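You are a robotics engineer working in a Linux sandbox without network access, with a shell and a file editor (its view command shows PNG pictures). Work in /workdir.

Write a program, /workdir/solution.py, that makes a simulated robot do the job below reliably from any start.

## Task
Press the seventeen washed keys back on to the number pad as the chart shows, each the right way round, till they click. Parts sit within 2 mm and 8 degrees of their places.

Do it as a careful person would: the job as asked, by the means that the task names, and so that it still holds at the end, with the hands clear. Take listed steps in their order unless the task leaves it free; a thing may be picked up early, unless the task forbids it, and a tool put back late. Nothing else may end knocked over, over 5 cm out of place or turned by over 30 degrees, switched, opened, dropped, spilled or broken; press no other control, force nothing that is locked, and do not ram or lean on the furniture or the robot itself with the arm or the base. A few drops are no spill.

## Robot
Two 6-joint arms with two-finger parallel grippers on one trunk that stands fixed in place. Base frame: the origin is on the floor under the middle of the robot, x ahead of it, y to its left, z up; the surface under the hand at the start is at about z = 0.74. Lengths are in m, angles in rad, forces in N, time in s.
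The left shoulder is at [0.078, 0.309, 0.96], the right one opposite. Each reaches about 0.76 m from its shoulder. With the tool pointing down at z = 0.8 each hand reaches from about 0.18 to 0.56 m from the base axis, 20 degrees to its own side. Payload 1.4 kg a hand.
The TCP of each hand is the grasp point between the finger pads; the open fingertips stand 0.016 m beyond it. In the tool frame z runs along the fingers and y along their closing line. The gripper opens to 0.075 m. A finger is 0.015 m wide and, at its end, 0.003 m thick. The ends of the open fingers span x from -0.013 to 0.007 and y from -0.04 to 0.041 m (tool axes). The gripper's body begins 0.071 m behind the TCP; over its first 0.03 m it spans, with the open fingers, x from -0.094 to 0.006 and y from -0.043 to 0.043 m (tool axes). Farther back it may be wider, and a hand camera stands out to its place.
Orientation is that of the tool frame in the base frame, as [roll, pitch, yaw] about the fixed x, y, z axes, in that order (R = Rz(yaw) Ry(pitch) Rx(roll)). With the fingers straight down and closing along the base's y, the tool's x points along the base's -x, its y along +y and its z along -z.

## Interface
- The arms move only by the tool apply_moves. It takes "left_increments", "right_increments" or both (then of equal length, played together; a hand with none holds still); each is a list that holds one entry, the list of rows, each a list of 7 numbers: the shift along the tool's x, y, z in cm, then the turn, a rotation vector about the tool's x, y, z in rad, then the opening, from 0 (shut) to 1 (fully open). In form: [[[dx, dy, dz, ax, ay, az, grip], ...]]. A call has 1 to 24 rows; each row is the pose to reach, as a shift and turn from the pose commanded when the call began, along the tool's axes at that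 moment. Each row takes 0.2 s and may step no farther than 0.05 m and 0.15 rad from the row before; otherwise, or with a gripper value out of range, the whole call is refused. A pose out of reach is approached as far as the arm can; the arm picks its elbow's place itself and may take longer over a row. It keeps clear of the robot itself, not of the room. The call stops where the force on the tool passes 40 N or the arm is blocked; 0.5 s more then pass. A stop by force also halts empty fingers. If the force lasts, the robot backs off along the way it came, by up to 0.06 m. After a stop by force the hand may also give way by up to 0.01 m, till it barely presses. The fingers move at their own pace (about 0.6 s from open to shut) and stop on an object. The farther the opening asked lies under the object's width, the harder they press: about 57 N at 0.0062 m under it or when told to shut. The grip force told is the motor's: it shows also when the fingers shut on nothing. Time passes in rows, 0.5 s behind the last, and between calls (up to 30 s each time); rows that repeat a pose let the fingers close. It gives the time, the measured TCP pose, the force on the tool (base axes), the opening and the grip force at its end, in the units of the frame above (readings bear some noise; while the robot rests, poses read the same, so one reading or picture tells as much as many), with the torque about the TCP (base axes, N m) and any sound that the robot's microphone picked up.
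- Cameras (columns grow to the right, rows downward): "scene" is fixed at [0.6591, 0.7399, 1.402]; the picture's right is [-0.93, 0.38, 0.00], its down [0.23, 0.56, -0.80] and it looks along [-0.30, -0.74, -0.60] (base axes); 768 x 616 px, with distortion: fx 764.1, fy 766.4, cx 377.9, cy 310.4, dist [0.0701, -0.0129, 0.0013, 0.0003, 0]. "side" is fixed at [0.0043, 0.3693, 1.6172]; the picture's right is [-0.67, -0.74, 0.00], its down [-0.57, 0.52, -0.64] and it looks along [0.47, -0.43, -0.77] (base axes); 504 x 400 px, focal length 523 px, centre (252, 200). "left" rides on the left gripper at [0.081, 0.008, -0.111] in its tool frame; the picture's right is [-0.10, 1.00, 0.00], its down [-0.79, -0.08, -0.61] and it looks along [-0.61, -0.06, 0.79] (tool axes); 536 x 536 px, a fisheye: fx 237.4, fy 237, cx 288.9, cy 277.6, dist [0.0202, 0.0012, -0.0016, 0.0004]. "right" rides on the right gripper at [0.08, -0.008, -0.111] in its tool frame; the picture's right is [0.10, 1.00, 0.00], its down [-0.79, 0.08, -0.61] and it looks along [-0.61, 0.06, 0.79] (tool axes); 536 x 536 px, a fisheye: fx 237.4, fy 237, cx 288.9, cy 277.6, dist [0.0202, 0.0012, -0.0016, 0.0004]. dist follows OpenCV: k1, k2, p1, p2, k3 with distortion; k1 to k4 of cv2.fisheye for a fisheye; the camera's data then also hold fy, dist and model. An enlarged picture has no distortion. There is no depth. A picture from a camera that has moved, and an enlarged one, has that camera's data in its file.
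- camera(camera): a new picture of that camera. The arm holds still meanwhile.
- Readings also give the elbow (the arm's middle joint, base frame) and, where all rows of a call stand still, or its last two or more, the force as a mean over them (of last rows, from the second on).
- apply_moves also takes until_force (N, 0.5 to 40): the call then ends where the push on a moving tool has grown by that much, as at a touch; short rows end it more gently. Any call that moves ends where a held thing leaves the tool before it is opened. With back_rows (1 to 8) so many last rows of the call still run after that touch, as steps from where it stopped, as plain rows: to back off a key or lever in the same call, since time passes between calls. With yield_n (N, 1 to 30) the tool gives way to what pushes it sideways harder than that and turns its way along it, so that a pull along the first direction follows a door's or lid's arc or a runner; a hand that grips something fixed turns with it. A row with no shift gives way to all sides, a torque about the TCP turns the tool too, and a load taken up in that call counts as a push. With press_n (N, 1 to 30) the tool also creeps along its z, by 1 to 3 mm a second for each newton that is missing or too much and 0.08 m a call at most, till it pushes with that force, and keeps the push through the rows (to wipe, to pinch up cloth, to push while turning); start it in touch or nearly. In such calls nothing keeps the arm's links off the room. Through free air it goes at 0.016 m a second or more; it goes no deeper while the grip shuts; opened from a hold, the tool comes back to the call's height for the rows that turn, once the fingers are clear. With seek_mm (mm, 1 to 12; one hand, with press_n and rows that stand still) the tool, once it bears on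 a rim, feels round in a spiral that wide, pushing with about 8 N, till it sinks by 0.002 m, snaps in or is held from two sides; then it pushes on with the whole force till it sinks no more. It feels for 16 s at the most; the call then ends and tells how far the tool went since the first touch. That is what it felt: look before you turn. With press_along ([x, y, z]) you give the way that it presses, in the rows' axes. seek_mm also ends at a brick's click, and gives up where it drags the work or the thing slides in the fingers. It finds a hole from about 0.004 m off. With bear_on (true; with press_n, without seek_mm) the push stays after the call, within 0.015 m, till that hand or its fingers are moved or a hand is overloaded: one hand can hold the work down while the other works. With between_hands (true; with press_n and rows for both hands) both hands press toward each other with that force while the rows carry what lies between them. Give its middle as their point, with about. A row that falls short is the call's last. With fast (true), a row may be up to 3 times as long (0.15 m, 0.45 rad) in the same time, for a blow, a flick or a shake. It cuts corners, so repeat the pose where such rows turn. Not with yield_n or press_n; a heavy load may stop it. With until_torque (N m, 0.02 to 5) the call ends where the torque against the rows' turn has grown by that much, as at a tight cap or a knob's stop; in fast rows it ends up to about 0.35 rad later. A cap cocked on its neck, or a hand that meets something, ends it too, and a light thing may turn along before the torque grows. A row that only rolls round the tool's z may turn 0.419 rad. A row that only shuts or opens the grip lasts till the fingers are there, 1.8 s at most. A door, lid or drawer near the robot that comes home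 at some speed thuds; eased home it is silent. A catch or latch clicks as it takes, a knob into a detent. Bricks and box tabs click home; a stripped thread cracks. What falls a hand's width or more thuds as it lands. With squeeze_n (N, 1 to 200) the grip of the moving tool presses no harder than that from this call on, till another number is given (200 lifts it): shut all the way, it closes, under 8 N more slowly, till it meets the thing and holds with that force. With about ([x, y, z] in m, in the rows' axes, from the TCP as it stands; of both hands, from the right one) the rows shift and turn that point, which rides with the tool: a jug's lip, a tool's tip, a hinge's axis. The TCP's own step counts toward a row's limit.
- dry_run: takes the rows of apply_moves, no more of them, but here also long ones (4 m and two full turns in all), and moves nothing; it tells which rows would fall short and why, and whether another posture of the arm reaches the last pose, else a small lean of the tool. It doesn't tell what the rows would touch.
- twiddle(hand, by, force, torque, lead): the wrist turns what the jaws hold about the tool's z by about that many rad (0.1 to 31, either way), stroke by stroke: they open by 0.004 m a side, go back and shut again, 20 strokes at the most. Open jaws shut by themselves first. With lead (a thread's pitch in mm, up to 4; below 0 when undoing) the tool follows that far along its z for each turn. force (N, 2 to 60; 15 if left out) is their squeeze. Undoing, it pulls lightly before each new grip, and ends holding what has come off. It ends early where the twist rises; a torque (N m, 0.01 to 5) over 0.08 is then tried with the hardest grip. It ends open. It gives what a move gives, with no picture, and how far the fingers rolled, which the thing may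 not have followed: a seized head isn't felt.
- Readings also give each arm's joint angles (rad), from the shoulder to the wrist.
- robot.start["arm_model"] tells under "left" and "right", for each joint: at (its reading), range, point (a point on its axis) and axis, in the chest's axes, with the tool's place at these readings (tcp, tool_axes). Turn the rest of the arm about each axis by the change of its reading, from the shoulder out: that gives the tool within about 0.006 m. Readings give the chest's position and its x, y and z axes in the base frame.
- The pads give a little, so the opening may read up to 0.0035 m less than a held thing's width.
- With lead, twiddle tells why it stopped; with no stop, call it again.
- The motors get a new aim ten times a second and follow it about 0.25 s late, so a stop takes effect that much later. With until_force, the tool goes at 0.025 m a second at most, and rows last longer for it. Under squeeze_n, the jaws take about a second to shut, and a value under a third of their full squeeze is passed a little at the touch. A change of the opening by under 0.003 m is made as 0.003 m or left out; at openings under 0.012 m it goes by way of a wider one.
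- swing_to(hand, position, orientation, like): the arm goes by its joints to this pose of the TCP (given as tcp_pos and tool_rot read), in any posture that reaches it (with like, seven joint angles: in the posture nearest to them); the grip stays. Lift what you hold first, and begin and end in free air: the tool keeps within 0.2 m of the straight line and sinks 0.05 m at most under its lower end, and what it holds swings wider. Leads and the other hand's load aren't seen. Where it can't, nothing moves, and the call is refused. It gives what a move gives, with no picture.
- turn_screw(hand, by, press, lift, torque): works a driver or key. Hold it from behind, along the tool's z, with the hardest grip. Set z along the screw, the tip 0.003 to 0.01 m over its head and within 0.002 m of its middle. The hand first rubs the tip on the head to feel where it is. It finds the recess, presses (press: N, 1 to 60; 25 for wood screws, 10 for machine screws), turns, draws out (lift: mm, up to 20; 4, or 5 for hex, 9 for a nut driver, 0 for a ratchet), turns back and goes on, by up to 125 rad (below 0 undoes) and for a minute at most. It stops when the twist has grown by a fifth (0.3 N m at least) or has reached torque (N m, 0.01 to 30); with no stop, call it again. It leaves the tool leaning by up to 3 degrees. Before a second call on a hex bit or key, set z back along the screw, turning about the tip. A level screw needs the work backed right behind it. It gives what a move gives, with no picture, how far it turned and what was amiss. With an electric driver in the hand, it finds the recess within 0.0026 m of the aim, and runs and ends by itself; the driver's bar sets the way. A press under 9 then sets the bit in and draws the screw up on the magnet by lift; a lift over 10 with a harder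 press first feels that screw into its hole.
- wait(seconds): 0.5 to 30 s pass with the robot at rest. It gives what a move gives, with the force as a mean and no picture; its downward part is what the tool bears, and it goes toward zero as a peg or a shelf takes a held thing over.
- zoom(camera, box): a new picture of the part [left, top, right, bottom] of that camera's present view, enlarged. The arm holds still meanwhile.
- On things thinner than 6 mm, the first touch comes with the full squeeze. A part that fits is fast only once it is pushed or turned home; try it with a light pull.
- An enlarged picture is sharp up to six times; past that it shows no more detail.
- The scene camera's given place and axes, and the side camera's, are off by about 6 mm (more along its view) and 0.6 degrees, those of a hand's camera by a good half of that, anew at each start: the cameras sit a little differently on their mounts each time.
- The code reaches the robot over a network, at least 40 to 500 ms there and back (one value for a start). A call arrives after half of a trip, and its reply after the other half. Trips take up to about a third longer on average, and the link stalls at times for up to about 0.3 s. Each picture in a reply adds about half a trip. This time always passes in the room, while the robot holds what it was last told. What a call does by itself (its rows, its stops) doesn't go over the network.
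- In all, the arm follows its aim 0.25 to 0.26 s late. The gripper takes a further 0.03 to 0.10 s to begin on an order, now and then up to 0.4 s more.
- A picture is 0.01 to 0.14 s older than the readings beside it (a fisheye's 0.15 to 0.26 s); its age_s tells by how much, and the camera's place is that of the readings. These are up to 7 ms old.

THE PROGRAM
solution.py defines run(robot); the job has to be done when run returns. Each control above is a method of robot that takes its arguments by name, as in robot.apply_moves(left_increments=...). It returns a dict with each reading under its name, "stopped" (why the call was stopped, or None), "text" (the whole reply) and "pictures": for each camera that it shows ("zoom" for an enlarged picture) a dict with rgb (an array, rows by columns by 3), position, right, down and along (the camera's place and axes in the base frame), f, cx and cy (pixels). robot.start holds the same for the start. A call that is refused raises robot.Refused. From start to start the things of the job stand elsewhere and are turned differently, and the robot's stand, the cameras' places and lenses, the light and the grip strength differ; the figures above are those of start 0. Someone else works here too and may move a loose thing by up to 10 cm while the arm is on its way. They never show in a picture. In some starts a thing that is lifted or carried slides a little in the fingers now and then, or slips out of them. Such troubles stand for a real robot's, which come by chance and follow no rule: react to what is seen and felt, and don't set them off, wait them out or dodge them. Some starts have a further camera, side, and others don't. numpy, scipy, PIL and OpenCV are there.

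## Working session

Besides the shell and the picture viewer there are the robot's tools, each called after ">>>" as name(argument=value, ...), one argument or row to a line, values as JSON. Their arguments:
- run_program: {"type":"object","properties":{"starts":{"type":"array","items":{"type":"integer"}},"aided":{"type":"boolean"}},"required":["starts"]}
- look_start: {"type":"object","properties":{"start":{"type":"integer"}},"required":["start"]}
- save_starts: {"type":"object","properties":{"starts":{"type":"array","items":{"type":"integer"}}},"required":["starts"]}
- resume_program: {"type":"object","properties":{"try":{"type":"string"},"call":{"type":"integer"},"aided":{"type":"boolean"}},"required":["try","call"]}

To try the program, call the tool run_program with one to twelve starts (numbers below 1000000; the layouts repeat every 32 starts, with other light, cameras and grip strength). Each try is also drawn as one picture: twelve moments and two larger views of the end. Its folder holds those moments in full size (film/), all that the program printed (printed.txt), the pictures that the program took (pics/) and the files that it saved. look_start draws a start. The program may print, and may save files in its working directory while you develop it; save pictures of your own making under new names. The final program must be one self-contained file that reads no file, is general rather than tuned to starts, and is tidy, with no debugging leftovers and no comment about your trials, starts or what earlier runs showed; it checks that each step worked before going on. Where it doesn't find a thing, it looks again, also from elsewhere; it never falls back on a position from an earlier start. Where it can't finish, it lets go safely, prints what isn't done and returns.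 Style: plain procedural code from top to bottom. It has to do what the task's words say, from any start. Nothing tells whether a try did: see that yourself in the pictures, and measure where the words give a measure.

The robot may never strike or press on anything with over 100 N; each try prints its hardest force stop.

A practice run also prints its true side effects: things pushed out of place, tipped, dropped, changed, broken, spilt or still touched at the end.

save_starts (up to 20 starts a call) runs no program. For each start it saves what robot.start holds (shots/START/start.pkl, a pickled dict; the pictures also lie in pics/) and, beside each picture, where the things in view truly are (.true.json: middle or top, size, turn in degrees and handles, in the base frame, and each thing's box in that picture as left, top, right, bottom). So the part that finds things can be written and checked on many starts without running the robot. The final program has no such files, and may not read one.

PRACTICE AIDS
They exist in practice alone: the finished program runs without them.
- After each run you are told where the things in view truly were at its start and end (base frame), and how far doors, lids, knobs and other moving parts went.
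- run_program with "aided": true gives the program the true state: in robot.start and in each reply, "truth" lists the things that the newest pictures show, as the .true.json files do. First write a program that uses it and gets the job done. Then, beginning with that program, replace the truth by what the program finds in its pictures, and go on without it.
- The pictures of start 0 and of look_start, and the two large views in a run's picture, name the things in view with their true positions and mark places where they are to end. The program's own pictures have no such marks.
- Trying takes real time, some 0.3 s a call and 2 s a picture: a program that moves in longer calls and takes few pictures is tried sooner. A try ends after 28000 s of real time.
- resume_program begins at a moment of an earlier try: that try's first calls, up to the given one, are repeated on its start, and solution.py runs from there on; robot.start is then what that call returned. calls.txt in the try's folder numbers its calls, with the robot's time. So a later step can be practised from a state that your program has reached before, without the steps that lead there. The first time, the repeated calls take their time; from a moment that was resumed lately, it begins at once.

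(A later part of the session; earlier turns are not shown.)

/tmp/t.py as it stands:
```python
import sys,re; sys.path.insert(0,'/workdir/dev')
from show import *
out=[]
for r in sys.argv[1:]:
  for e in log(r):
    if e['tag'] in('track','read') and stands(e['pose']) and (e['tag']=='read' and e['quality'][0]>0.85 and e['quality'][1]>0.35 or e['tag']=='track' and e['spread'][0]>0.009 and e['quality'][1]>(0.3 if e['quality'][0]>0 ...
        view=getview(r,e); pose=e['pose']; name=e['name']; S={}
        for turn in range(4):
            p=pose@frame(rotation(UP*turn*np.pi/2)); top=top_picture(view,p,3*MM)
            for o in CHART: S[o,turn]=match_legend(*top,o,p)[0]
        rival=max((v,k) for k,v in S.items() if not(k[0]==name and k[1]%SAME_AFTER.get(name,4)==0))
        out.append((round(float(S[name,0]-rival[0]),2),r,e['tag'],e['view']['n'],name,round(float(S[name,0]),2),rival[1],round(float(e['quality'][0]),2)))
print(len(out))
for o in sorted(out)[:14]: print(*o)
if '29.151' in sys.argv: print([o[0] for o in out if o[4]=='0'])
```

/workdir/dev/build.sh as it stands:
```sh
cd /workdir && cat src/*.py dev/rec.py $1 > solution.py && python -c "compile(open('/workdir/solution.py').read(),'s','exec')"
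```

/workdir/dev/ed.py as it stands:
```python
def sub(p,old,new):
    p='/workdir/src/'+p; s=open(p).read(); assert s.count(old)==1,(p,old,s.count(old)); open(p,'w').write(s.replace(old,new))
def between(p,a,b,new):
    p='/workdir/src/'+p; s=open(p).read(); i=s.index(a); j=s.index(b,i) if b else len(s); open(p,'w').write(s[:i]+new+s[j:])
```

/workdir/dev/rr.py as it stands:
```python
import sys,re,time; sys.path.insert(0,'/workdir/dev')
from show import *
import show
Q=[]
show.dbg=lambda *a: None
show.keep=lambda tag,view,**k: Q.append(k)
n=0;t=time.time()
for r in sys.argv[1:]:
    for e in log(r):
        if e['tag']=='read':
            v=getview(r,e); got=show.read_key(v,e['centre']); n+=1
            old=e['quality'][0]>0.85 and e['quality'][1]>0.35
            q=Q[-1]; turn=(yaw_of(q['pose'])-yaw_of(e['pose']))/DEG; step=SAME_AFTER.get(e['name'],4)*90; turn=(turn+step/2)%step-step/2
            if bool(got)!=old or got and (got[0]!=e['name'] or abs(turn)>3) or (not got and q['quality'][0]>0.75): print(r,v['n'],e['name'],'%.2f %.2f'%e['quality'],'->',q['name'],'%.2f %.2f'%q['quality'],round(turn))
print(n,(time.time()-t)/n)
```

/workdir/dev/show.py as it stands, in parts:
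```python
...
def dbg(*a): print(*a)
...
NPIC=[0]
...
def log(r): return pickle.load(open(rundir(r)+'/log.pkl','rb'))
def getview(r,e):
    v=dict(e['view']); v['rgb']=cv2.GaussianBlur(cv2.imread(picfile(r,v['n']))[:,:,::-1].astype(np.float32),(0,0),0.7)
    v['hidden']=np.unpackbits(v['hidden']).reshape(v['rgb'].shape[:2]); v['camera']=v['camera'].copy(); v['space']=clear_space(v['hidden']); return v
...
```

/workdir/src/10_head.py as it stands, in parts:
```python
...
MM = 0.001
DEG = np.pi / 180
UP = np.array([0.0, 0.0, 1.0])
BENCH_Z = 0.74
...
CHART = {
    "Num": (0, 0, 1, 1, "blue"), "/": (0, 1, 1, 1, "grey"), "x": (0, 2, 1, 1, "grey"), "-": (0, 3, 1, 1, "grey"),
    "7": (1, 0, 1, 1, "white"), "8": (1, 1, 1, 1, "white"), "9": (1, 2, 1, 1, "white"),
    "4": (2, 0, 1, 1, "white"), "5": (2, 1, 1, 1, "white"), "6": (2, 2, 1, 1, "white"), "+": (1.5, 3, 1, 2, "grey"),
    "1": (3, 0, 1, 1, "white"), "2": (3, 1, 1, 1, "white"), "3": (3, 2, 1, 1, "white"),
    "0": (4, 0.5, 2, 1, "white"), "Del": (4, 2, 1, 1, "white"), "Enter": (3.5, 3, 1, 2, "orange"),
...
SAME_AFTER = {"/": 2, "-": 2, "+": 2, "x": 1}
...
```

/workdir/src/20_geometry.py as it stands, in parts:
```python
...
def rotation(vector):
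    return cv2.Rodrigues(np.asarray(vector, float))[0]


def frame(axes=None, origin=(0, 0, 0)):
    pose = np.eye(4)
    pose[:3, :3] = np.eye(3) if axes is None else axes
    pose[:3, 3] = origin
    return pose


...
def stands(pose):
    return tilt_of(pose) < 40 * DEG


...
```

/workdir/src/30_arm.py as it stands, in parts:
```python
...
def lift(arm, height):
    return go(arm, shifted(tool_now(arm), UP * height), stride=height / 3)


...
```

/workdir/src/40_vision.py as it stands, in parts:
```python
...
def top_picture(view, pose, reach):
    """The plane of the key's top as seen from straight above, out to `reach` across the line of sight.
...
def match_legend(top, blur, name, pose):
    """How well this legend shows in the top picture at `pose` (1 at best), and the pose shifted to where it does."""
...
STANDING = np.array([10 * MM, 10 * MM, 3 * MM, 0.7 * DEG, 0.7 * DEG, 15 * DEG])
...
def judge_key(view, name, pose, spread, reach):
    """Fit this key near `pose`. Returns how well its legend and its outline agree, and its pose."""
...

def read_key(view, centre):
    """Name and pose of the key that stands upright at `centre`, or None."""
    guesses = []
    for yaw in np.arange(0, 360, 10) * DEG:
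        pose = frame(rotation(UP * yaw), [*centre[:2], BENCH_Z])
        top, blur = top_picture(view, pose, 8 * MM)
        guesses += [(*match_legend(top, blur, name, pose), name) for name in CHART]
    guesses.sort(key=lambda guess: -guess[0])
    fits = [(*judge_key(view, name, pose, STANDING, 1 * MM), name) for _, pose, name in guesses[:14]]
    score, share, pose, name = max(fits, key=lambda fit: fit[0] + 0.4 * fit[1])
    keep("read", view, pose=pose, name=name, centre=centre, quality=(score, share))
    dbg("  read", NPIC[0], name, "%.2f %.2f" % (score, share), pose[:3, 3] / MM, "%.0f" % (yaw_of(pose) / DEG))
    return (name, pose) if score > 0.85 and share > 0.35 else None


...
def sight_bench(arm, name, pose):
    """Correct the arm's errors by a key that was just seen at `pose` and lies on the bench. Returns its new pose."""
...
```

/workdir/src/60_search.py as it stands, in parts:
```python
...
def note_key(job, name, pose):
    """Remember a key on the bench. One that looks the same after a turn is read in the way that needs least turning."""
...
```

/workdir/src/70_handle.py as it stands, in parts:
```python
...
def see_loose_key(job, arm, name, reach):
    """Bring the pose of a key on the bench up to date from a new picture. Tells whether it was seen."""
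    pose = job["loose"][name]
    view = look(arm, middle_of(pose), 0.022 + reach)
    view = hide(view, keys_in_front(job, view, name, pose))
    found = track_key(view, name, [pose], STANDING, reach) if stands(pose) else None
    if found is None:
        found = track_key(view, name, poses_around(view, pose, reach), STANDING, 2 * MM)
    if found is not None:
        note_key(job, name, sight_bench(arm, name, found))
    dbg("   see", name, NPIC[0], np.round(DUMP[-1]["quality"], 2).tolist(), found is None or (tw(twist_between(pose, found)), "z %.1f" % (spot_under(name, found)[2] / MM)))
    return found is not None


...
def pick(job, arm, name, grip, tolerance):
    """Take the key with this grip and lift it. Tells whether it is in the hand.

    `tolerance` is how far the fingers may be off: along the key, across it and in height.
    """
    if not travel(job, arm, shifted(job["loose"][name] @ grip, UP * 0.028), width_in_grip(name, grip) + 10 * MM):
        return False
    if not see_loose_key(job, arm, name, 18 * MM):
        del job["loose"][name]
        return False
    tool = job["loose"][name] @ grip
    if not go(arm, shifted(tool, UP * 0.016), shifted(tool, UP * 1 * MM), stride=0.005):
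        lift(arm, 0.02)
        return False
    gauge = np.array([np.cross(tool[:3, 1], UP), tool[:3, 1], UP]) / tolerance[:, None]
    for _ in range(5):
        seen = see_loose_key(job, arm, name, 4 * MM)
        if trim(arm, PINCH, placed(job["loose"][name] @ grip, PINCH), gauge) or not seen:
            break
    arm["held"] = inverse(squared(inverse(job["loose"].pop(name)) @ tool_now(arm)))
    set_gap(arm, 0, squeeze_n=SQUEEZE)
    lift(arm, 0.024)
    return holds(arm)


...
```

View /tmp/m.png

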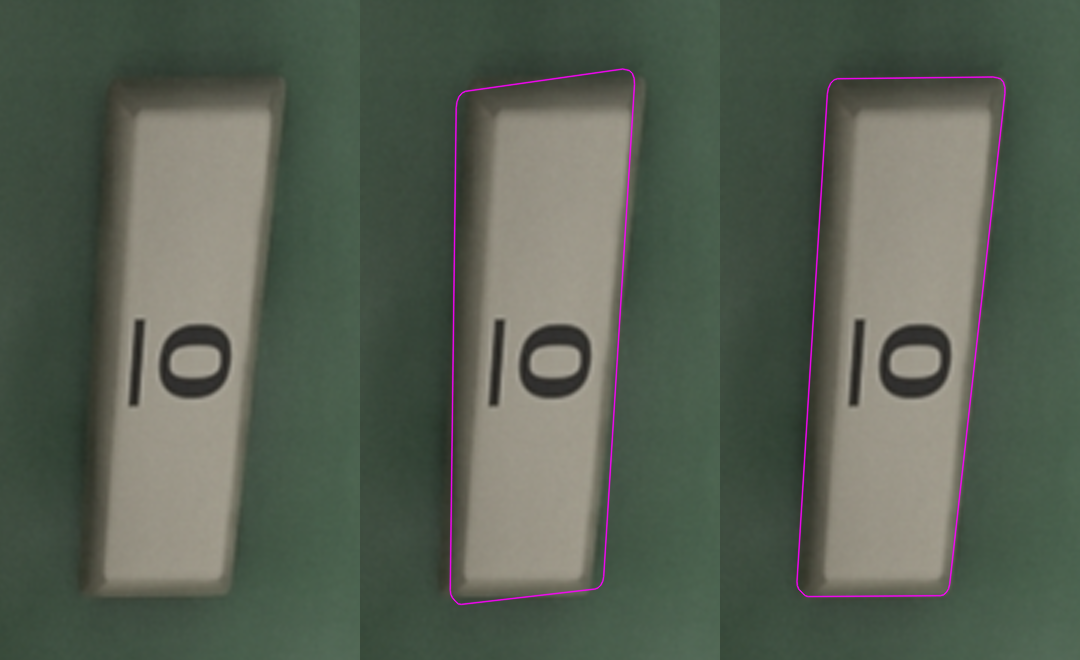

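```bash
cd /workdir && sed -i "s/k\[1\]%SAME_AFTER.get(name,4)==0))/(name=='+' or k[1]%SAME_AFTER.get(name,4)==0)))/; s/sorted(out)\[:14\]/sorted(out)[:12]/" /tmp/t.py && (python /tmp/t.py 28.139 28.141 28.142 28.143 28.144 28.145 28.146 28.147 28.148 28.149 28.150 28.160 > /tmp/a.txt & python /tmp/t.py 29.152 29.153 29.154 29.155 29.156 29.157 29.158 29.159 29.161 29.164 29.165 26.42 > /tmp/b.txt; wait); cat /tmp/a.txt /tmp/b.txt; grep "read 37 4 0.90\|read 25 4 0.90\|read 52 5 0.91" runs/02[89]*/dbg.txt | cut -c1-90
```

```text
1011
0.04 28.160 read 42 5 0.9 ('6', 0) 0.93
0.05 28.143 track 146 5 0.88 ('6', 0) 0.89
0.05 28.145 read 16 0 0.96 ('0', 2) 0.98
0.06 28.142 track 163 5 0.88 ('6', 0) 0.9
0.06 28.143 track 147 5 0.88 ('6', 0) 0.89
0.06 28.160 track 162 5 0.88 ('6', 0) 0.89
0.07 28.144 read 35 6 0.92 ('9', 2) 0.96
0.07 28.144 read 152 5 0.93 ('6', 0) 0.96
0.07 28.160 track 161 5 0.89 ('6', 0) 0.9
0.08 28.139 track 164 5 0.9 ('6', 0) 0.91
0.08 28.141 read 61 5 0.93 ('6', 0) 0.97
0.08 28.141 track 208 3 0.92 ('8', 0) 0.93
1063
-0.02 29.152 read 27 6 0.87 ('5', 0) 0.89
0.03 29.156 read 16 0 0.95 ('0', 2) 0.97
0.03 29.161 read 15 0 0.95 ('0', 2) 0.96
0.05 29.157 track 159 5 0.89 ('6', 0) 0.89
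0.05 29.159 read 32 0 0.91 ('0', 2) 0.94
0.06 26.42 read 33 5 0.9 ('6', 0) 0.93
0.06 29.152 read 35 0 0.96 ('0', 2) 0.98
0.06 29.152 track 156 5 0.87 ('6', 0) 0.87
0.06 29.157 track 158 5 0.89 ('6', 0) 0.9
0.06 29.159 read 52 5 0.85 ('6', 0) 0.91
0.07 26.42 read 51 5 0.92 ('6', 0) 0.93
0.07 29.152 track 153 5 0.88 ('6', 0) 0.88
runs/029_start156/dbg.txt:  read 25 4 0.90 0.99 [ 664.  -164.4  740.2] -97
runs/029_start157/dbg.txt:  read 37 4 0.90 0.86 [ 728.2 -177.4  740.6] 73
runs/029_start159/dbg.txt:  read 52 5 0.91 1.00 [360.4 150.7 743.8] -113
```

```bash
cd /workdir && python - <<'E'
import sys; sys.path.insert(0,'/workdir/dev')
from ed import sub, between
sub('40_vision.py','''    for yaw in np.arange(0, 360, 10) * DEG:
        pose = frame(rotation(UP * yaw), [*centre[:2], BENCH_Z])
        top, blur = top_picture(view, pose, 8 * MM)
        guesses += [(*match_legend(top, blur, name, pose), name) for name in CHART]
    guesses.sort(key=lambda guess: -guess[0])
    fits = [(*judge_key(view, name, pose, STANDING, 1 * MM), name) for _, pose, name in guesses[:14]]
    score, share, pose, name = max(fits, key=lambda fit: fit[0] + 0.4 * fit[1])
''','''    guesses = legend_guesses(view, frame(origin=[*centre[:2], BENCH_Z]), 90, 8 * MM)
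    fits = [(*judge_key(view, name, pose, STANDING, 1 * MM), name) for _, pose, name in guesses[:16]]
    clearest = max(fit[0] for fit in fits)
    score, share, pose, name = max(fits, key=lambda fit: fit[0] + 0.4 * fit[1] * (fit[0] > clearest - 0.02))
''')
sub('40_vision.py','''def read_key(view, centre):
    """Name and pose of the key that stands upright at `centre`, or None."""
    guesses = []
''','''def legend_guesses(view, pose, turns, reach):
    """Score, pose and name of every legend near `pose`, at so many turns round its z. The best comes first."""
    guesses = []
    for turn in range(turns):
        turned = pose @ frame(rotation(UP * 2 * np.pi * turn / turns))
        top, blur = top_picture(view, turned, reach)
        guesses += [(*match_legend(top, blur, name, turned), name) for name in CHART]
    return sorted(guesses, key=lambda guess: -guess[0])


def misread(view, name, pose):
    """Whether the key at `pose` clearly shows another legend, or this one another way round."""
    score, seen, other = legend_guesses(view, pose, 4, 3 * MM)[0]
    return score > 0.8 and (other != name or name not in SAME_AFTER and seen[:3, 0] @ pose[:3, 0] < 0.5)


def read_key(view, centre):
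    """Name and pose of the key that stands upright at `centre`, or None."""
''')
sub('70_handle.py','''    """Bring the pose of a key on the bench up to date from a new picture. Tells whether it was seen."""
''','''    """Bring the pose of a key on the bench up to date from a new picture, or forget it if it was misread.

    Tells whether it was seen.
    """
''')
sub('70_handle.py','''    if found is not None:
        note_key(job, name, sight_bench(arm, name, found))
''','''    if found is not None and stands(found) and misread(view, name, found):
        dbg("   >> MISREAD", name, NPIC[0])
        del job["loose"][name]
        return False
    if found is not None:
        note_key(job, name, sight_bench(arm, name, found))
''')
sub('70_handle.py','''    if not see_loose_key(job, arm, name, 18 * MM):
        del job["loose"][name]
''','''    if not see_loose_key(job, arm, name, 18 * MM):
        job["loose"].pop(name, None)
''')
sub('70_handle.py','''        seen = see_loose_key(job, arm, name, 4 * MM)
''','''        seen = see_loose_key(job, arm, name, 4 * MM)
        if name not in job["loose"]:
            lift(arm, 0.02)
            return False
''')
E
sed -i 's/or (not got and q\[.quality.\]\[0\]>0.75)/or (not got and q["quality"][0]>0.82) or (got and (q["quality"][1]<0.5 or q["quality"][0]<0.9))/' dev/rr.py
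(timeout 570 python dev/rr.py 29.151 29.152 29.156 29.157 29.159 29.161 28.160 28.145 28.144 > /tmp/a.txt &  timeout 570 python dev/rr.py 26.41 26.42 26.43 26.45 26.46 27.128 27.140 28.141 28.139 > /tmp/b.txt; wait); cat /tmp/a.txt /tmp/b.txt
```

```text
29.151 33 0 0.88 0.53 -> 0 0.99 0.53 -180
29.152 27 6 0.89 0.76 -> 5 0.94 0.72 0
29.159 34 Enter 0.84 0.96 -> Enter 0.84 0.99 0
235 0.9462603437139633
27.128 18 Del 0.84 1.00 -> Del 0.88 1.00 0
27.128 34 0 0.97 0.32 -> 0 0.99 0.47 -2
27.140 22 Num 0.71 1.00 -> Num 0.97 0.99 0
275 0.8780332946777344
```

```bash
cd /workdir && python - <<'E'
import sys; sys.path.insert(0,'/workdir/dev')
from ed import sub, between
sub('40_vision.py','''    score, seen, other = legend_guesses(view, pose, 4, 3 * MM)[0]
    return score > 0.8 and (other != name or name not in SAME_AFTER and seen[:3, 0] @ pose[:3, 0] < 0.5)
''','''    own = match_legend(*top_picture(view, pose, 3 * MM), name, pose)[0]
    return legend_guesses(view, pose, 4, 3 * MM)[0][0] > max(own + 0.025, 0.8)
''')
E
cat > /tmp/t.py <<'E'
import sys,re; sys.path.insert(0,'/workdir/dev')
from show import *
n=0
for r in sys.argv[1:]:
  out=[];low=[]
  for e in log(r):
    if e['tag']=='track' and stands(e['pose']) and e['spread'][0]>0.009 and e['quality'][1]>(0.3 if e['quality'][0]>0.7 else 0.6):
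        n+=1
        if misread(getview(r,e),e['name'],e['pose']): out.append('%s@%d'%(e['name'],e['view']['n']))
        elif e['quality'][0]<0.75: low.append('%s@%d:%.2f'%(e['name'],e['view']['n'],e['quality'][0]))
  if out or low: print(r,*out[:8],'| low',*low[:8])
print(n)
E
(python /tmp/t.py 28.139 28.141 28.142 28.143 28.144 28.145 28.146 28.147 28.148 28.149 28.150 28.160 26.39 26.40 26.41 26.43 26.45 > /tmp/a.txt & python /tmp/t.py 29.151 29.152 29.153 29.154 29.155 29.156 29.157 29.158 29.159 29.161 29.164 29.165 26.42 26.46 26.48 26.67 26.70 > /tmp/b.txt; wait); cat /tmp/a.txt /tmp/b.txt; awk '/^KEY 5/{c++} c>=1' runs/029_start157/dbg.txt | head -24 | cut -c1-160; sed -n '/see Num 87/,+6p' runs/029_start164/dbg.txt | cut -c1-120
```

```text
1135
29.151 0@223 0@224 0@225 0@228 0@232 0@233 0@236 0@237 | low
29.154 | low 8@45:0.71
29.157 | low 4@131:0.73
1288
KEY 5 cost 0.7 ('left', 35) t 970.8 call 531 [568.  364.8 749.9] -90 0
   see 5 157 [0.94, 0.99] (array([-3.8, -7.5, -2.6, -0. , -0.2, -0.5]), 'z 740.3')
   see 5 158 [0.9, 0.97] (array([-0. ,  1.3, -0. ,  0.1, -0.6,  0.1]), 'z 740.0')
     trim FAILED 15 10.92 -> 6.10
   see 5 159 [0.89, 0.89] (array([ 0. , -0.7,  0.1, -0.1, -0.6, -0. ]), 'z 740.1')
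     trim 1 2.59 -> 0.65
   held 160 [0.93, 0.93] [ 0.4 -1.2 -1.3 -0.5 -1.9 -0.6] 0.014 [ 0.   0.8 11.3]
   held 161 [0.93, 0.61] [-0.   0.1 -0.1 -0.5  0.3 -0.4] 0.014 [-0.   0.6 11.4]
   over 161 [ 1.9 -0.5 21.8 -0.5  0.2 -0.4]
   >> STOP stopped in row 8 (left hand): the held thing left the tool; the commanded pose is now the measured one
  SET ASIDE 5 0.0004
   check 162 {'5': 0.8}
PRESS 5
     trim 7 3.10 -> 0.88
     press 16 [1.32, -1.17, 12.89] snap 0.0
   check 165 {}
KEY 6 cost 2.0 ('left', 35) t 1059.4 call 582 [601.4 212.4 754.6] -42 0
   see 6 166 [0.93, 0.99] (array([ 3.1,  1.4, -6.2,  0.5, -0.3, -0.3]), 'z 741.3')
   see 6 167 [0.86, 0.87] (array([-0.2,  0.9, -0.4,  0.6, -0.4,  0.1]), 'z 740.2')
     trim FAILED 6 5.62 -> 16.09
   see 6 168 [0.84, 0.86] (array([-0.5,  0.1, -0. ,  0.4, -0. ,  0.1]), 'z 740.1')
     trim 5 15.80 -> 0.84
   see 6 169 [0.85, 0.9] (array([ 1.2,  1.9,  1. ,  0.6, -0.5, -0.2]), 'z 741.0')
     trim 2 3.15 -> 0.46
   see Num 87 [0.16, 0.0] True
   check 88 {'Num': inf}
  CHANGE 89 [1288] True None
  read 91 Num 0.97 1.00 [ 375.5 -259.3  738.8] -53
  read 92 Enter 0.59 0.20 [ 514.6 -200.3  747.5] -1
KEY Num cost 0.5 ('right', 20) t 330.2 call 173 [ 375.5 -259.3  745.8] -53 0
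   see Num 93 [0.97, 0.95] (array([-1.8,  1.1,  0. ,  0.2, -0.3, -0.2]), 'z 738.7')
```

```bash
cd /workdir && sh dev/build.sh && mkdir -p old/v7 && cp src/* old/v7/
```

```text
(no output)
```

>>> run_program(
  starts=[162,163,166,167,168,169,170,171,172,173,174,175],
)

```text
start 162: the program ran to its end; ended at 1636 s after 859 calls; force stops 0; side effects: none; picture: runs/030_start162/film.png
truly, at the start (base frame, m): blue key middle [0.364, -0.131, 0.747], turned -113.0 degrees; grey key middle [0.362, 0.091, 0.747], turned -86.0 degrees; grey key middle [0.361, 0.177, 0.747], turned -105.0 degrees; grey key middle [0.506, 0.176, 0.747], turned -78.0 degrees; white key middle [0.382, -0.065, 0.747], turned -55.0 degrees; white key middle [0.548, 0.104, 0.747], turned -81.0 degrees; white key middle [0.524, -0.389, 0.747], turned -42.0 degrees; grey key middle [0.425, 0.168, 0.747], turned -79.0 degrees; white key middle [0.564, -0.258, 0.747], turned -123.0 degrees; white key middle [0.303, 0.146, 0.747], turned -127.0 degrees; white key middle [0.492, 0.136, 0.747], turned -54.0 degrees; white key middle [0.392, -0.327, 0.747], turned -95.0 degrees; white key middle [0.446, -0.165, 0.747], turned -104.0 degrees; white key middle [0.555, -0.187, 0.747], turned -32.0 degrees; orange key middle [0.497, -0.349, 0.747], turned -89.0 degrees; white key middle [0.39, -0.176, 0.747], turned 25.0 degrees
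truly, at the end (base frame, m): blue key middle [0.532, -0.001, 0.772], turned -90.0 degrees; grey key middle [0.532, -0.02, 0.772], turned -90.0 degrees; grey key middle [0.532, -0.04, 0.772], turned -90.0 degrees; grey key middle [0.532, -0.059, 0.772], turned -90.0 degrees; white key middle [0.513, -0.001, 0.772], turned -90.0 degrees; white key middle [0.513, -0.02, 0.772], turned -90.0 degrees; white key middle [0.513, -0.039, 0.772], turned -90.0 degrees; grey key middle [0.504, -0.059, 0.772], turned -90.0 degrees; white key middle [0.494, -0.001, 0.772], turned -90.0 degrees; white key middle [0.494, -0.02, 0.772], turned -90.0 degrees; white key middle [0.494, -0.039, 0.772], turned -90.0 degrees; white key middle [0.475, -0.001, 0.772], turned -90.0 degrees; white key middle [0.475, -0.02, 0.772], turned -90.0 degrees; white key middle [0.475, -0.039, 0.772], turned -90.0 degrees; orange key middle [0.466, -0.058, 0.772], turned -90.0 degrees; white key middle [0.456, -0.011, 0.772], turned -90.0 degrees
All seventeen keys are home.

start 163: the program ran to its end; ended at 1735 s after 809 calls; force stops 0; side effects: none; picture: runs/030_start163/film.png
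truly, at the start (base frame, m): blue key middle [0.541, -0.197, 0.747], turned -75.0 degrees; grey key middle [0.427, 0.027, 0.747], turned -53.0 degrees; grey key middle [0.43, 0.085, 0.747], turned -90.0 degrees; grey key middle [0.531, 0.136, 0.747], turned -54.0 degrees; white key middle [0.387, -0.159, 0.747], turned -80.0 degrees; white key middle [0.53, 0.029, 0.747], turned -127.0 degrees; white key middle [0.569, -0.4, 0.747], turned -66.0 degrees; grey key middle [0.599, 0.24, 0.747], turned -98.0 degrees; white key middle [0.603, -0.197, 0.747], turned -140.0 degrees; white key middle [0.499, 0.239, 0.747], turned -97.0 degrees; white key middle [0.592, 0.043, 0.747], turned -53.0 degrees; white key middle [0.599, -0.443, 0.747], turned -89.0 degrees; white key middle [0.586, -0.266, 0.747], turned -99.0 degrees; white key middle [0.462, -0.217, 0.747], turned -55.0 degrees; orange key middle [0.44, -0.296, 0.747], turned -89.0 degrees; white key middle [0.544, -0.345, 0.747], turned 18.0 degrees
truly, at the end (base frame, m): blue key middle [0.582, -0.052, 0.772], turned -90.0 degrees; grey key middle [0.582, -0.071, 0.772], turned -90.0 degrees; grey key middle [0.582, -0.09, 0.772], turned -90.0 degrees; grey key middle [0.582, -0.109, 0.772], turned -90.0 degrees; white key middle [0.563, -0.051, 0.772], turned -91.0 degrees; white key middle [0.563, -0.071, 0.772], turned -90.0 degrees; white key middle [0.563, -0.09, 0.772], turned -90.0 degrees; grey key middle [0.553, -0.109, 0.772], turned -90.0 degrees; white key middle [0.544, -0.051, 0.772], turned -91.0 degrees; white key middle [0.544, -0.07, 0.772], turned -90.0 degrees; white key middle [0.543, -0.09, 0.772], turned -90.0 degrees; white key middle [0.525, -0.051, 0.772], turned -91.0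 degrees; white key middle [0.524, -0.07, 0.772], turned -90.0 degrees; white key middle [0.524, -0.089, 0.772], turned -90.0 degrees; orange key middle [0.515, -0.108, 0.772], turned -90.0 degrees; white key middle [0.505, -0.061, 0.772], turned -90.0 degrees
All seventeen keys are home.

start 166: the program ran to its end; ended at 1773 s after 823 calls; force stops 0; side effects: none; picture: runs/030_start166/film.png
truly, at the start (base frame, m): blue key middle [0.31, -0.129, 0.747], turned -133.0 degrees; grey key middle [0.6, 0.145, 0.747], turned -76.0 degrees; grey key middle [0.31, 0.185, 0.747], turned -50.0 degrees; grey key middle [0.566, 0.203, 0.747], turned -30.0 degrees; white key middle [0.437, -0.146, 0.747], turned -85.0 degrees; white key middle [0.431, 0.176, 0.747], turned -102.0 degrees; white key middle [0.51, -0.227, 0.747], turned -79.0 degrees; grey key middle [0.368, 0.148, 0.747], turned -125.0 degrees; white key middle [0.461, -0.252, 0.747], turned 168.0 degrees; white key middle [0.508, 0.179, 0.747], turned -95.0 degrees; white key middle [0.388, 0.101, 0.747], turned -32.0 degrees; white key middle [0.404, -0.303, 0.747], turned -88.0 degrees; white key middle [0.531, -0.129, 0.747], turned -52.0 degrees; white key middle [0.383, -0.178, 0.747], turned -64.0 degrees; orange key middle [0.385, -0.36, 0.747], turned -97.0 degrees; white key middle [0.606, -0.154, 0.747], turned -14.0 degrees
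truly, at the end (base frame, m): blue key middle [0.532, -0.001, 0.772], turned -90.0 degrees; grey key middle [0.532, -0.02, 0.772], turned -90.0 degrees; grey key middle [0.532, -0.039, 0.772], turned -90.0 degrees; grey key middle [0.532, -0.058, 0.772], turned -90.0 degrees; white key middle [0.513, -0.001, 0.772], turned -90.0 degrees; white key middle [0.513, -0.02, 0.772], turned -90.0 degrees; white key middle [0.513, -0.039, 0.772], turned -90.0 degrees; grey key middle [0.503, -0.058, 0.772], turned -90.0 degrees; white key middle [0.494, -0.001, 0.772], turned -90.0 degrees; white key middle [0.493, -0.02, 0.772], turned -91.0 degrees; white key middle [0.493, -0.039, 0.772], turned -90.0 degrees; white key middle [0.474, -0.001, 0.772], turned -89.0 degrees; white key middle [0.474, -0.02, 0.772], turned -90.0 degrees; white key middle [0.474, -0.039, 0.772], turned -90.0 degrees; orange key middle [0.465, -0.058, 0.772], turned -90.0 degrees; white key middle [0.455, -0.011, 0.772], turned -90.0 degrees
All seventeen keys are home.

start 167: the program ran to its end; ended at 1533 s after 796 calls; force stops 0; side effects: none; picture: runs/030_start167/film.png
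truly, at the start (base frame, m): blue key middle [0.506, -0.262, 0.747], turned -117.0 degrees; grey key middle [0.395, 0.212, 0.747], turned -42.0 degrees; grey key middle [0.326, 0.175, 0.747], turned -60.0 degrees; grey key middle [0.474, 0.083, 0.747], turned -53.0 degrees; white key middle [0.491, -0.147, 0.747], turned -88.0 degrees; white key middle [0.541, 0.141, 0.747], turned -101.0 degrees; white key middle [0.561, -0.332, 0.747], turned -59.0 degrees; grey key middle [0.544, 0.259, 0.747], turned -62.0 degrees; white key middle [0.443, -0.255, 0.747], turned -88.0 degrees; white key middle [0.374, 0.294, 0.747], turned -88.0 degrees; white key middle [0.547, 0.072, 0.747], turned -93.0 degrees; white key middle [0.413, -0.312, 0.747], turned -64.0 degrees; white key middle [0.614, -0.125, 0.747], turned 21.0 degrees; white key middle [0.375, -0.191, 0.747], turned -51.0 degrees; orange key middle [0.445, -0.381, 0.747], turned -88.0 degrees; white key middle [0.555, -0.166, 0.747], turned -32.0 degrees
truly, at the end (base frame, m): blue key middle [0.532, -0.001, 0.772], turned -90.0 degrees; grey key middle [0.532, -0.02, 0.772], turned -90.0 degrees; grey key middle [0.532, -0.039, 0.772], turned -90.0 degrees; grey key middle [0.532, -0.059, 0.772], turned -90.0 degrees; white key middle [0.513, -0.001, 0.772], turned -91.0 degrees; white key middle [0.513, -0.02, 0.772], turned -90.0 degrees; white key middle [0.513, -0.039, 0.772], turned -90.0 degrees; grey key middle [0.503, -0.058, 0.772], turned -90.0 degrees; white key middle [0.494, -0.001, 0.772], turned -90.0 degrees; white key middle [0.493, -0.02, 0.772], turned -90.0 degrees; white key middle [0.493, -0.039, 0.772], turned -90.0 degrees; white key middle [0.474, -0.001, 0.772], turned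 -90.0 degrees; white key middle [0.474, -0.02, 0.772], turned -90.0 degrees; white key middle [0.474, -0.039, 0.772], turned -90.0 degrees; orange key middle [0.465, -0.058, 0.772], turned -90.0 degrees; white key middle [0.455, -0.011, 0.772], turned -90.0 degrees
All seventeen keys are home.

start 168: the program ran to its end; ended at 1523 s after 823 calls; force stops 0; side effects: none; picture: runs/030_start168/film.png
truly, at the start (base frame, m): blue key middle [0.428, -0.249, 0.747], turned -114.0 degrees; grey key middle [0.498, 0.221, 0.747], turned -103.0 degrees; grey key middle [0.456, 0.184, 0.747], turned -104.0 degrees; grey key middle [0.612, 0.232, 0.747], turned -97.0 degrees; white key middle [0.323, -0.059, 0.747], turned -105.0 degrees; white key middle [0.523, 0.18, 0.747], turned -87.0 degrees; white key middle [0.525, -0.33, 0.747], turned -104.0 degrees; grey key middle [0.507, 0.284, 0.747], turned -89.0 degrees; white key middle [0.437, -0.209, 0.747], turned -126.0 degrees; white key middle [0.452, 0.245, 0.747], turned -90.0 degrees; white key middle [0.552, 0.082, 0.747], turned -65.0 degrees; white key middle [0.444, -0.341, 0.747], turned -49.0 degrees; white key middle [0.594, -0.203, 0.747], turned 6.0 degrees; white key middle [0.431, -0.139, 0.747], turned -100.0 degrees; orange key middle [0.55, -0.387, 0.747], turned -86.0 degrees; white key middle [0.384, -0.159, 0.747], turned 9.0 degrees
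truly, at the end (base frame, m): blue key middle [0.532, -0.001, 0.772], turned -90.0 degrees; grey key middle [0.532, -0.02, 0.772], turned -90.0 degrees; grey key middle [0.532, -0.039, 0.772], turned -90.0 degrees; grey key middle [0.532, -0.058, 0.772], turned -89.0 degrees; white key middle [0.513, -0.001, 0.772], turned -90.0 degrees; white key middle [0.513, -0.02, 0.772], turned -90.0 degrees; white key middle [0.513, -0.039, 0.772], turned -90.0 degrees; grey key middle [0.503, -0.058, 0.772], turned -90.0 degrees; white key middle [0.494, -0.001, 0.772], turned -90.0 degrees; white key middle [0.494, -0.02, 0.772], turned -90.0 degrees; white key middle [0.494, -0.039, 0.772], turned -90.0 degrees; white key middle [0.475, -0.001, 0.772], turned -90.0 degrees; white key middle [0.475, -0.02, 0.772], turned -90.0 degrees; white key middle [0.474, -0.039, 0.772], turned -90.0 degrees; orange key middle [0.465, -0.058, 0.772], turned -90.0 degrees; white key middle [0.455, -0.011, 0.772], turned -90.0 degrees
All seventeen keys are home.

start 169: the program ran to its end; ended at 1699 s after 972 calls; force stops 0; side effects: none; picture: runs/030_start169/film.png
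truly, at the start (base frame, m): blue key middle [0.324, -0.216, 0.747], turned -66.0 degrees; grey key middle [0.383, 0.099, 0.747], turned -40.0 degrees; grey key middle [0.546, 0.03, 0.747], turned -53.0 degrees; grey key middle [0.528, 0.147, 0.747], turned -36.0 degrees; white key middle [0.397, -0.161, 0.747], turned -52.0 degrees; white key middle [0.454, 0.031, 0.747], turned -84.0 degrees; white key middle [0.693, -0.26, 0.747], turned -39.0 degrees; grey key middle [0.494, 0.234, 0.747], turned -81.0 degrees; white key middle [0.433, -0.208, 0.747], turned -111.0 degrees; white key middle [0.358, 0.194, 0.747], turned -105.0 degrees; white key middle [0.37, 0.022, 0.747], turned -30.0 degrees; white key middle [0.514, -0.298, 0.747], turned -75.0 degrees; white key middle [0.615, -0.25, 0.747], turned -37.0 degrees; white key middle [0.558, -0.178, 0.747], turned -38.0 degrees; orange key middle [0.629, -0.373, 0.747], turned -53.0 degrees; white key middle [0.382, -0.239, 0.747], turned 21.0 degrees
truly, at the end (base frame, m): blue key middle [0.532, -0.051, 0.772], turned -90.0 degrees; grey key middle [0.532, -0.07, 0.772], turned -90.0 degrees; grey key middle [0.532, -0.089, 0.772], turned -90.0 degrees; grey key middle [0.532, -0.108, 0.772], turned -90.0 degrees; white key middle [0.513, -0.051, 0.772], turned -90.0 degrees; white key middle [0.513, -0.07, 0.772], turned -90.0 degrees; white key middle [0.513, -0.089, 0.772], turned -90.0 degrees; grey key middle [0.504, -0.108, 0.772], turned -90.0 degrees; white key middle [0.494, -0.051, 0.772], turned -91.0 degrees; white key middle [0.494, -0.07, 0.772], turned -90.0 degrees; white key middle [0.494, -0.089, 0.772], turned -90.0 degrees; white key middle [0.475, -0.051, 0.772], turned -90.0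 degrees; white key middle [0.475, -0.07, 0.772], turned -89.0 degrees; white key middle [0.475, -0.089, 0.772], turned -90.0 degrees; orange key middle [0.466, -0.108, 0.772], turned -90.0 degrees; white key middle [0.456, -0.061, 0.772], turned -90.0 degrees
All seventeen keys are home.

start 170: the program ran to its end; ended at 1806 s after 1012 calls; force stops 0; side effects: none; picture: runs/030_start170/film.png
truly, at the start (base frame, m): blue key middle [0.338, -0.273, 0.747], turned -115.0 degrees; grey key middle [0.378, 0.118, 0.747], turned -92.0 degrees; grey key middle [0.501, -0.007, 0.747], turned -89.0 degrees; grey key middle [0.61, -0.015, 0.747], turned -36.0 degrees; white key middle [0.452, -0.317, 0.747], turned -86.0 degrees; white key middle [0.593, 0.055, 0.747], turned -127.0 degrees; white key middle [0.5, -0.33, 0.747], turned -103.0 degrees; grey key middle [0.489, 0.152, 0.747], turned -67.0 degrees; white key middle [0.58, -0.333, 0.747], turned 58.0 degrees; white key middle [0.333, 0.078, 0.747], turned -112.0 degrees; white key middle [0.557, -0.035, 0.747], turned -44.0 degrees; white key middle [0.359, -0.345, 0.747], turned -64.0 degrees; white key middle [0.434, -0.217, 0.747], turned -93.0 degrees; white key middle [0.554, -0.211, 0.747], turned -58.0 degrees; orange key middle [0.51, -0.421, 0.747], turned -63.0 degrees; white key middle [0.625, -0.239, 0.747], turned -31.0 degrees
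truly, at the end (base frame, m): blue key middle [0.532, -0.102, 0.772], turned -90.0 degrees; grey key middle [0.532, -0.121, 0.772], turned -90.0 degrees; grey key middle [0.532, -0.14, 0.772], turned -90.0 degrees; grey key middle [0.532, -0.159, 0.772], turned -90.0 degrees; white key middle [0.513, -0.102, 0.772], turned -90.0 degrees; white key middle [0.513, -0.121, 0.772], turned -90.0 degrees; white key middle [0.513, -0.14, 0.772], turned -90.0 degrees; grey key middle [0.504, -0.159, 0.772], turned -89.0 degrees; white key middle [0.494, -0.102, 0.772], turned -90.0 degrees; white key middle [0.494, -0.121, 0.772], turned -90.0 degrees; white key middle [0.494, -0.14, 0.772], turned -90.0 degrees; white key middle [0.475, -0.102, 0.772], turned -89.0 degrees; white key middle [0.475, -0.121, 0.772], turned -90.0 degrees; white key middle [0.475, -0.14, 0.772], turned -90.0 degrees; orange key middle [0.466, -0.159, 0.772], turned -90.0 degrees; white key middle [0.456, -0.111, 0.772], turned -90.0 degrees
All seventeen keys are home.

start 171: the program ran to its end; ended at 1572 s after 832 calls; force stops 0; side effects: none; picture: runs/030_start171/film.png
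truly, at the start (base frame, m): blue key middle [0.492, -0.286, 0.747], turned -68.0 degrees; grey key middle [0.381, 0.114, 0.747], turned -30.0 degrees; grey key middle [0.531, 0.083, 0.747], turned -48.0 degrees; grey key middle [0.491, 0.227, 0.747], turned -97.0 degrees; white key middle [0.512, -0.238, 0.747], turned -84.0 degrees; white key middle [0.594, 0.111, 0.747], turned -80.0 degrees; white key middle [0.64, -0.23, 0.747], turned -76.0 degrees; grey key middle [0.567, 0.267, 0.747], turned -56.0 degrees; white key middle [0.444, -0.153, 0.747], turned -48.0 degrees; white key middle [0.331, 0.267, 0.747], turned -76.0 degrees; white key middle [0.487, 0.085, 0.747], turned -60.0 degrees; white key middle [0.371, -0.238, 0.747], turned -73.0 degrees; white key middle [0.578, -0.196, 0.747], turned -68.0 degrees; white key middle [0.489, -0.179, 0.747], turned -80.0 degrees; orange key middle [0.576, -0.292, 0.747], turned -98.0 degrees; white key middle [0.388, -0.15, 0.747], turned 32.0 degrees
truly, at the end (base frame, m): blue key middle [0.532, -0.001, 0.772], turned -90.0 degrees; grey key middle [0.532, -0.02, 0.772], turned -89.0 degrees; grey key middle [0.532, -0.039, 0.772], turned -90.0 degrees; grey key middle [0.532, -0.058, 0.772], turned -90.0 degrees; white key middle [0.513, -0.001, 0.772], turned -90.0 degrees; white key middle [0.512, -0.02, 0.772], turned -90.0 degrees; white key middle [0.512, -0.039, 0.772], turned -90.0 degrees; grey key middle [0.503, -0.058, 0.772], turned -90.0 degrees; white key middle [0.493, -0.001, 0.772], turned -90.0 degrees; white key middle [0.493, -0.02, 0.772], turned -90.0 degrees; white key middle [0.493, -0.039, 0.772], turned -90.0 degrees; white key middle [0.474, -0.001, 0.772], turned -90.0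 degrees; white key middle [0.474, -0.02, 0.772], turned -90.0 degrees; white key middle [0.474, -0.039, 0.772], turned -90.0 degrees; orange key middle [0.465, -0.058, 0.772], turned -90.0 degrees; white key middle [0.455, -0.011, 0.772], turned -90.0 degrees
All seventeen keys are home.

start 172: the program ran to its end; ended at 2061 s after 1084 calls; force stops 0; side effects: none; picture: runs/030_start172/film.png
truly, at the start (base frame, m): blue key middle [0.538, -0.203, 0.747], turned -74.0 degrees; grey key middle [0.55, 0.324, 0.747], turned -33.0 degrees; grey key middle [0.419, 0.318, 0.747], turned -84.0 degrees; grey key middle [0.681, 0.184, 0.747], turned -93.0 degrees; white key middle [0.43, -0.093, 0.747], turned -70.0 degrees; white key middle [0.499, 0.167, 0.747], turned -82.0 degrees; white key middle [0.646, -0.247, 0.747], turned -85.0 degrees; grey key middle [0.625, 0.387, 0.747], turned -52.0 degrees; white key middle [0.685, -0.083, 0.747], turned -86.0 degrees; white key middle [0.487, 0.354, 0.747], turned -127.0 degrees; white key middle [0.568, 0.21, 0.747], turned -57.0 degrees; white key middle [0.615, -0.161, 0.747], turned -97.0 degrees; white key middle [0.494, -0.091, 0.747], turned -31.0 degrees; white key middle [0.669, 0.037, 0.747], turned -71.0 degrees; orange key middle [0.554, -0.27, 0.747], turned -83.0 degrees; white key middle [0.487, -0.046, 0.747], turned -4.0 degrees
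truly, at the end (base frame, m): blue key middle [0.582, 0.098, 0.772], turned -90.0 degrees; grey key middle [0.582, 0.079, 0.772], turned -90.0 degrees; grey key middle [0.582, 0.06, 0.772], turned -90.0 degrees; grey key middle [0.582, 0.041, 0.772], turned -90.0 degrees; white key middle [0.563, 0.099, 0.772], turned -91.0 degrees; white key middle [0.563, 0.079, 0.772], turned -91.0 degrees; white key middle [0.563, 0.06, 0.772], turned -91.0 degrees; grey key middle [0.553, 0.041, 0.772], turned -90.0 degrees; white key middle [0.544, 0.099, 0.772], turned -91.0 degrees; white key middle [0.544, 0.08, 0.772], turned -90.0 degrees; white key middle [0.544, 0.061, 0.772], turned -91.0 degrees; white key middle [0.525, 0.099, 0.772], turned -91.0 degrees; white key middle [0.525, 0.08, 0.772], turned -90.0 degrees; white key middle [0.525, 0.061, 0.772], turned -91.0 degrees; orange key middle [0.515, 0.042, 0.772], turned -90.0 degrees; white key middle [0.506, 0.089, 0.772], turned -91.0 degrees
All seventeen keys are home.

start 173: the program ran to its end; ended at 1548 s after 798 calls; force stops 0; side effects: none; picture: runs/030_start173/film.png
truly, at the start (base frame, m): blue key middle [0.442, -0.299, 0.747], turned -72.0 degrees; grey key middle [0.483, 0.193, 0.747], turned -75.0 degrees; grey key middle [0.385, 0.105, 0.747], turned -91.0 degrees; grey key middle [0.54, 0.195, 0.747], turned -81.0 degrees; white key middle [0.38, -0.055, 0.747], turned -61.0 degrees; white key middle [0.55, 0.127, 0.747], turned -116.0 degrees; white key middle [0.641, -0.287, 0.747], turned -43.0 degrees; grey key middle [0.534, 0.31, 0.747], turned -114.0 degrees; white key middle [0.425, -0.247, 0.747], turned -95.0 degrees; white key middle [0.358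, 0.287, 0.747], turned -135.0 degrees; white key middle [0.391, 0.021, 0.747], turned -54.0 degrees; white key middle [0.449, -0.379, 0.747], turned -55.0 degrees; white key middle [0.537, -0.216, 0.747], turned -67.0 degrees; white key middle [0.493, -0.17, 0.747], turned -92.0 degrees; orange key middle [0.39, -0.295, 0.747], turned -91.0 degrees; white key middle [0.489, -0.248, 0.747], turned -28.0 degrees
truly, at the end (base frame, m): blue key middle [0.532, -0.001, 0.772], turned -90.0 degrees; grey key middle [0.532, -0.02, 0.772], turned -90.0 degrees; grey key middle [0.532, -0.039, 0.772], turned -90.0 degrees; grey key middle [0.532, -0.058, 0.772], turned -90.0 degrees; white key middle [0.513, -0.001, 0.772], turned -90.0 degrees; white key middle [0.513, -0.02, 0.772], turned -90.0 degrees; white key middle [0.512, -0.039, 0.772], turned -90.0 degrees; grey key middle [0.503, -0.058, 0.772], turned -90.0 degrees; white key middle [0.493, -0.001, 0.772], turned -90.0 degrees; white key middle [0.493, -0.02, 0.772], turned -90.0 degrees; white key middle [0.493, -0.039, 0.772], turned -90.0 degrees; white key middle [0.474, -0.001, 0.772], turned -90.0 degrees; white key middle [0.474, -0.02, 0.772], turned -90.0 degrees; white key middle [0.474, -0.039, 0.772], turned -90.0 degrees; orange key middle [0.465, -0.058, 0.772], turned -90.0 degrees; white key middle [0.455, -0.011, 0.772], turned -90.0 degrees
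All seventeen keys are home.

start 174: the program ran to its end; ended at 1740 s after 981 calls; force stops 0; side effects: none; picture: runs/030_start174/film.png
truly, at the start (base frame, m): blue key middle [0.462, -0.279, 0.747], turned -121.0 degrees; grey key middle [0.395, 0.112, 0.747], turned -84.0 degrees; grey key middle [0.464, 0.209, 0.747], turned -94.0 degrees; grey key middle [0.533, 0.215, 0.747], turned -56.0 degrees; white key middle [0.348, -0.078, 0.747], turned -85.0 degrees; white key middle [0.571, 0.156, 0.747], turned -94.0 degrees; white key middle [0.518, -0.27, 0.747], turned -57.0 degrees; grey key middle [0.583, 0.296, 0.747], turned -120.0 degrees; white key middle [0.625, -0.267, 0.747], turned -144.0 degrees; white key middle [0.385, 0.151, 0.747], turned -115.0 degrees; white key middle [0.565, 0.073, 0.747], turned -89.0 degrees; white key middle [0.549, -0.232, 0.747], turned -85.0 degrees; white key middle [0.577, -0.169, 0.747], turned -41.0 degrees; white key middle [0.504, -0.218, 0.747], turned -47.0 degrees; orange key middle [0.387, -0.242, 0.747], turned -62.0 degrees; white key middle [0.38, -0.176, 0.747], turned -21.0 degrees
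truly, at the end (base frame, m): blue key middle [0.532, -0.001, 0.772], turned -90.0 degrees; grey key middle [0.532, -0.02, 0.772], turned -89.0 degrees; grey key middle [0.532, -0.04, 0.772], turned -90.0 degrees; grey key middle [0.532, -0.059, 0.772], turned -91.0 degrees; white key middle [0.513, -0.001, 0.772], turned -90.0 degrees; white key middle [0.513, -0.02, 0.772], turned -90.0 degrees; white key middle [0.513, -0.04, 0.772], turned -90.0 degrees; grey key middle [0.503, -0.059, 0.772], turned -90.0 degrees; white key middle [0.494, -0.001, 0.772], turned -90.0 degrees; white key middle [0.494, -0.02, 0.772], turned -90.0 degrees; white key middle [0.494, -0.04, 0.772], turned -90.0 degrees; white key middle [0.475, -0.001, 0.772], turned -90.0 degrees; white key middle [0.475, -0.02, 0.772], turned -90.0 degrees; white key middle [0.475, -0.04, 0.772], turned -90.0 degrees; orange key middle [0.465, -0.059, 0.772], turned -90.0 degrees; white key middle [0.456, -0.011, 0.772], turned -90.0 degrees
All seventeen keys are home.

start 175: the program ran to its end; ended at 1487 s after 817 calls; force stops 0; side effects: none; picture: runs/030_start175/film.png
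truly, at the start (base frame, m): blue key middle [0.494, -0.232, 0.747], turned -122.0 degrees; grey key middle [0.5, 0.197, 0.747], turned -78.0 degrees; grey key middle [0.364, 0.082, 0.747], turned -103.0 degrees; grey key middle [0.575, 0.174, 0.747], turned -51.0 degrees; white key middle [0.33, -0.108, 0.747], turned -54.0 degrees; white key middle [0.611, 0.069, 0.747], turned -138.0 degrees; white key middle [0.602, -0.279, 0.747], turned -95.0 degrees; grey key middle [0.582, 0.293, 0.747], turned -50.0 degrees; white key middle [0.433, -0.247, 0.747], turned -146.0 degrees; white key middle [0.399, 0.274, 0.747], turned -83.0 degrees; white key middle [0.422, 0.061, 0.747], turned -78.0 degrees; white key middle [0.534, -0.376, 0.747], turned -105.0 degrees; white key middle [0.453, -0.207, 0.747], turned -71.0 degrees; white key middle [0.416, -0.155, 0.747], turned -55.0 degrees; orange key middle [0.499, -0.32, 0.747], turned -78.0 degrees; white key middle [0.495, -0.272, 0.747], turned -8.0 degrees
truly, at the end (base frame, m): blue key middle [0.532, -0.001, 0.772], turned -90.0 degrees; grey key middle [0.532, -0.02, 0.772], turned -90.0 degrees; grey key middle [0.532, -0.039, 0.772], turned -90.0 degrees; grey key middle [0.532, -0.058, 0.772], turned -90.0 degrees; white key middle [0.513, -0.001, 0.772], turned -91.0 degrees; white key middle [0.513, -0.02, 0.772], turned -90.0 degrees; white key middle [0.513, -0.039, 0.772], turned -90.0 degrees; grey key middle [0.503, -0.058, 0.772], turned -90.0 degrees; white key middle [0.494, -0.001, 0.772], turned -90.0 degrees; white key middle [0.494, -0.02, 0.772], turned -90.0 degrees; white key middle [0.494, -0.039, 0.772], turned -90.0 degrees; white key middle [0.475, -0.001, 0.772], turned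 -90.0 degrees; white key middle [0.475, -0.02, 0.772], turned -89.0 degrees; white key middle [0.475, -0.039, 0.772], turned -90.0 degrees; orange key middle [0.465, -0.058, 0.772], turned -90.0 degrees; white key middle [0.456, -0.011, 0.772], turned -90.0 degrees
All seventeen keys are home.
```

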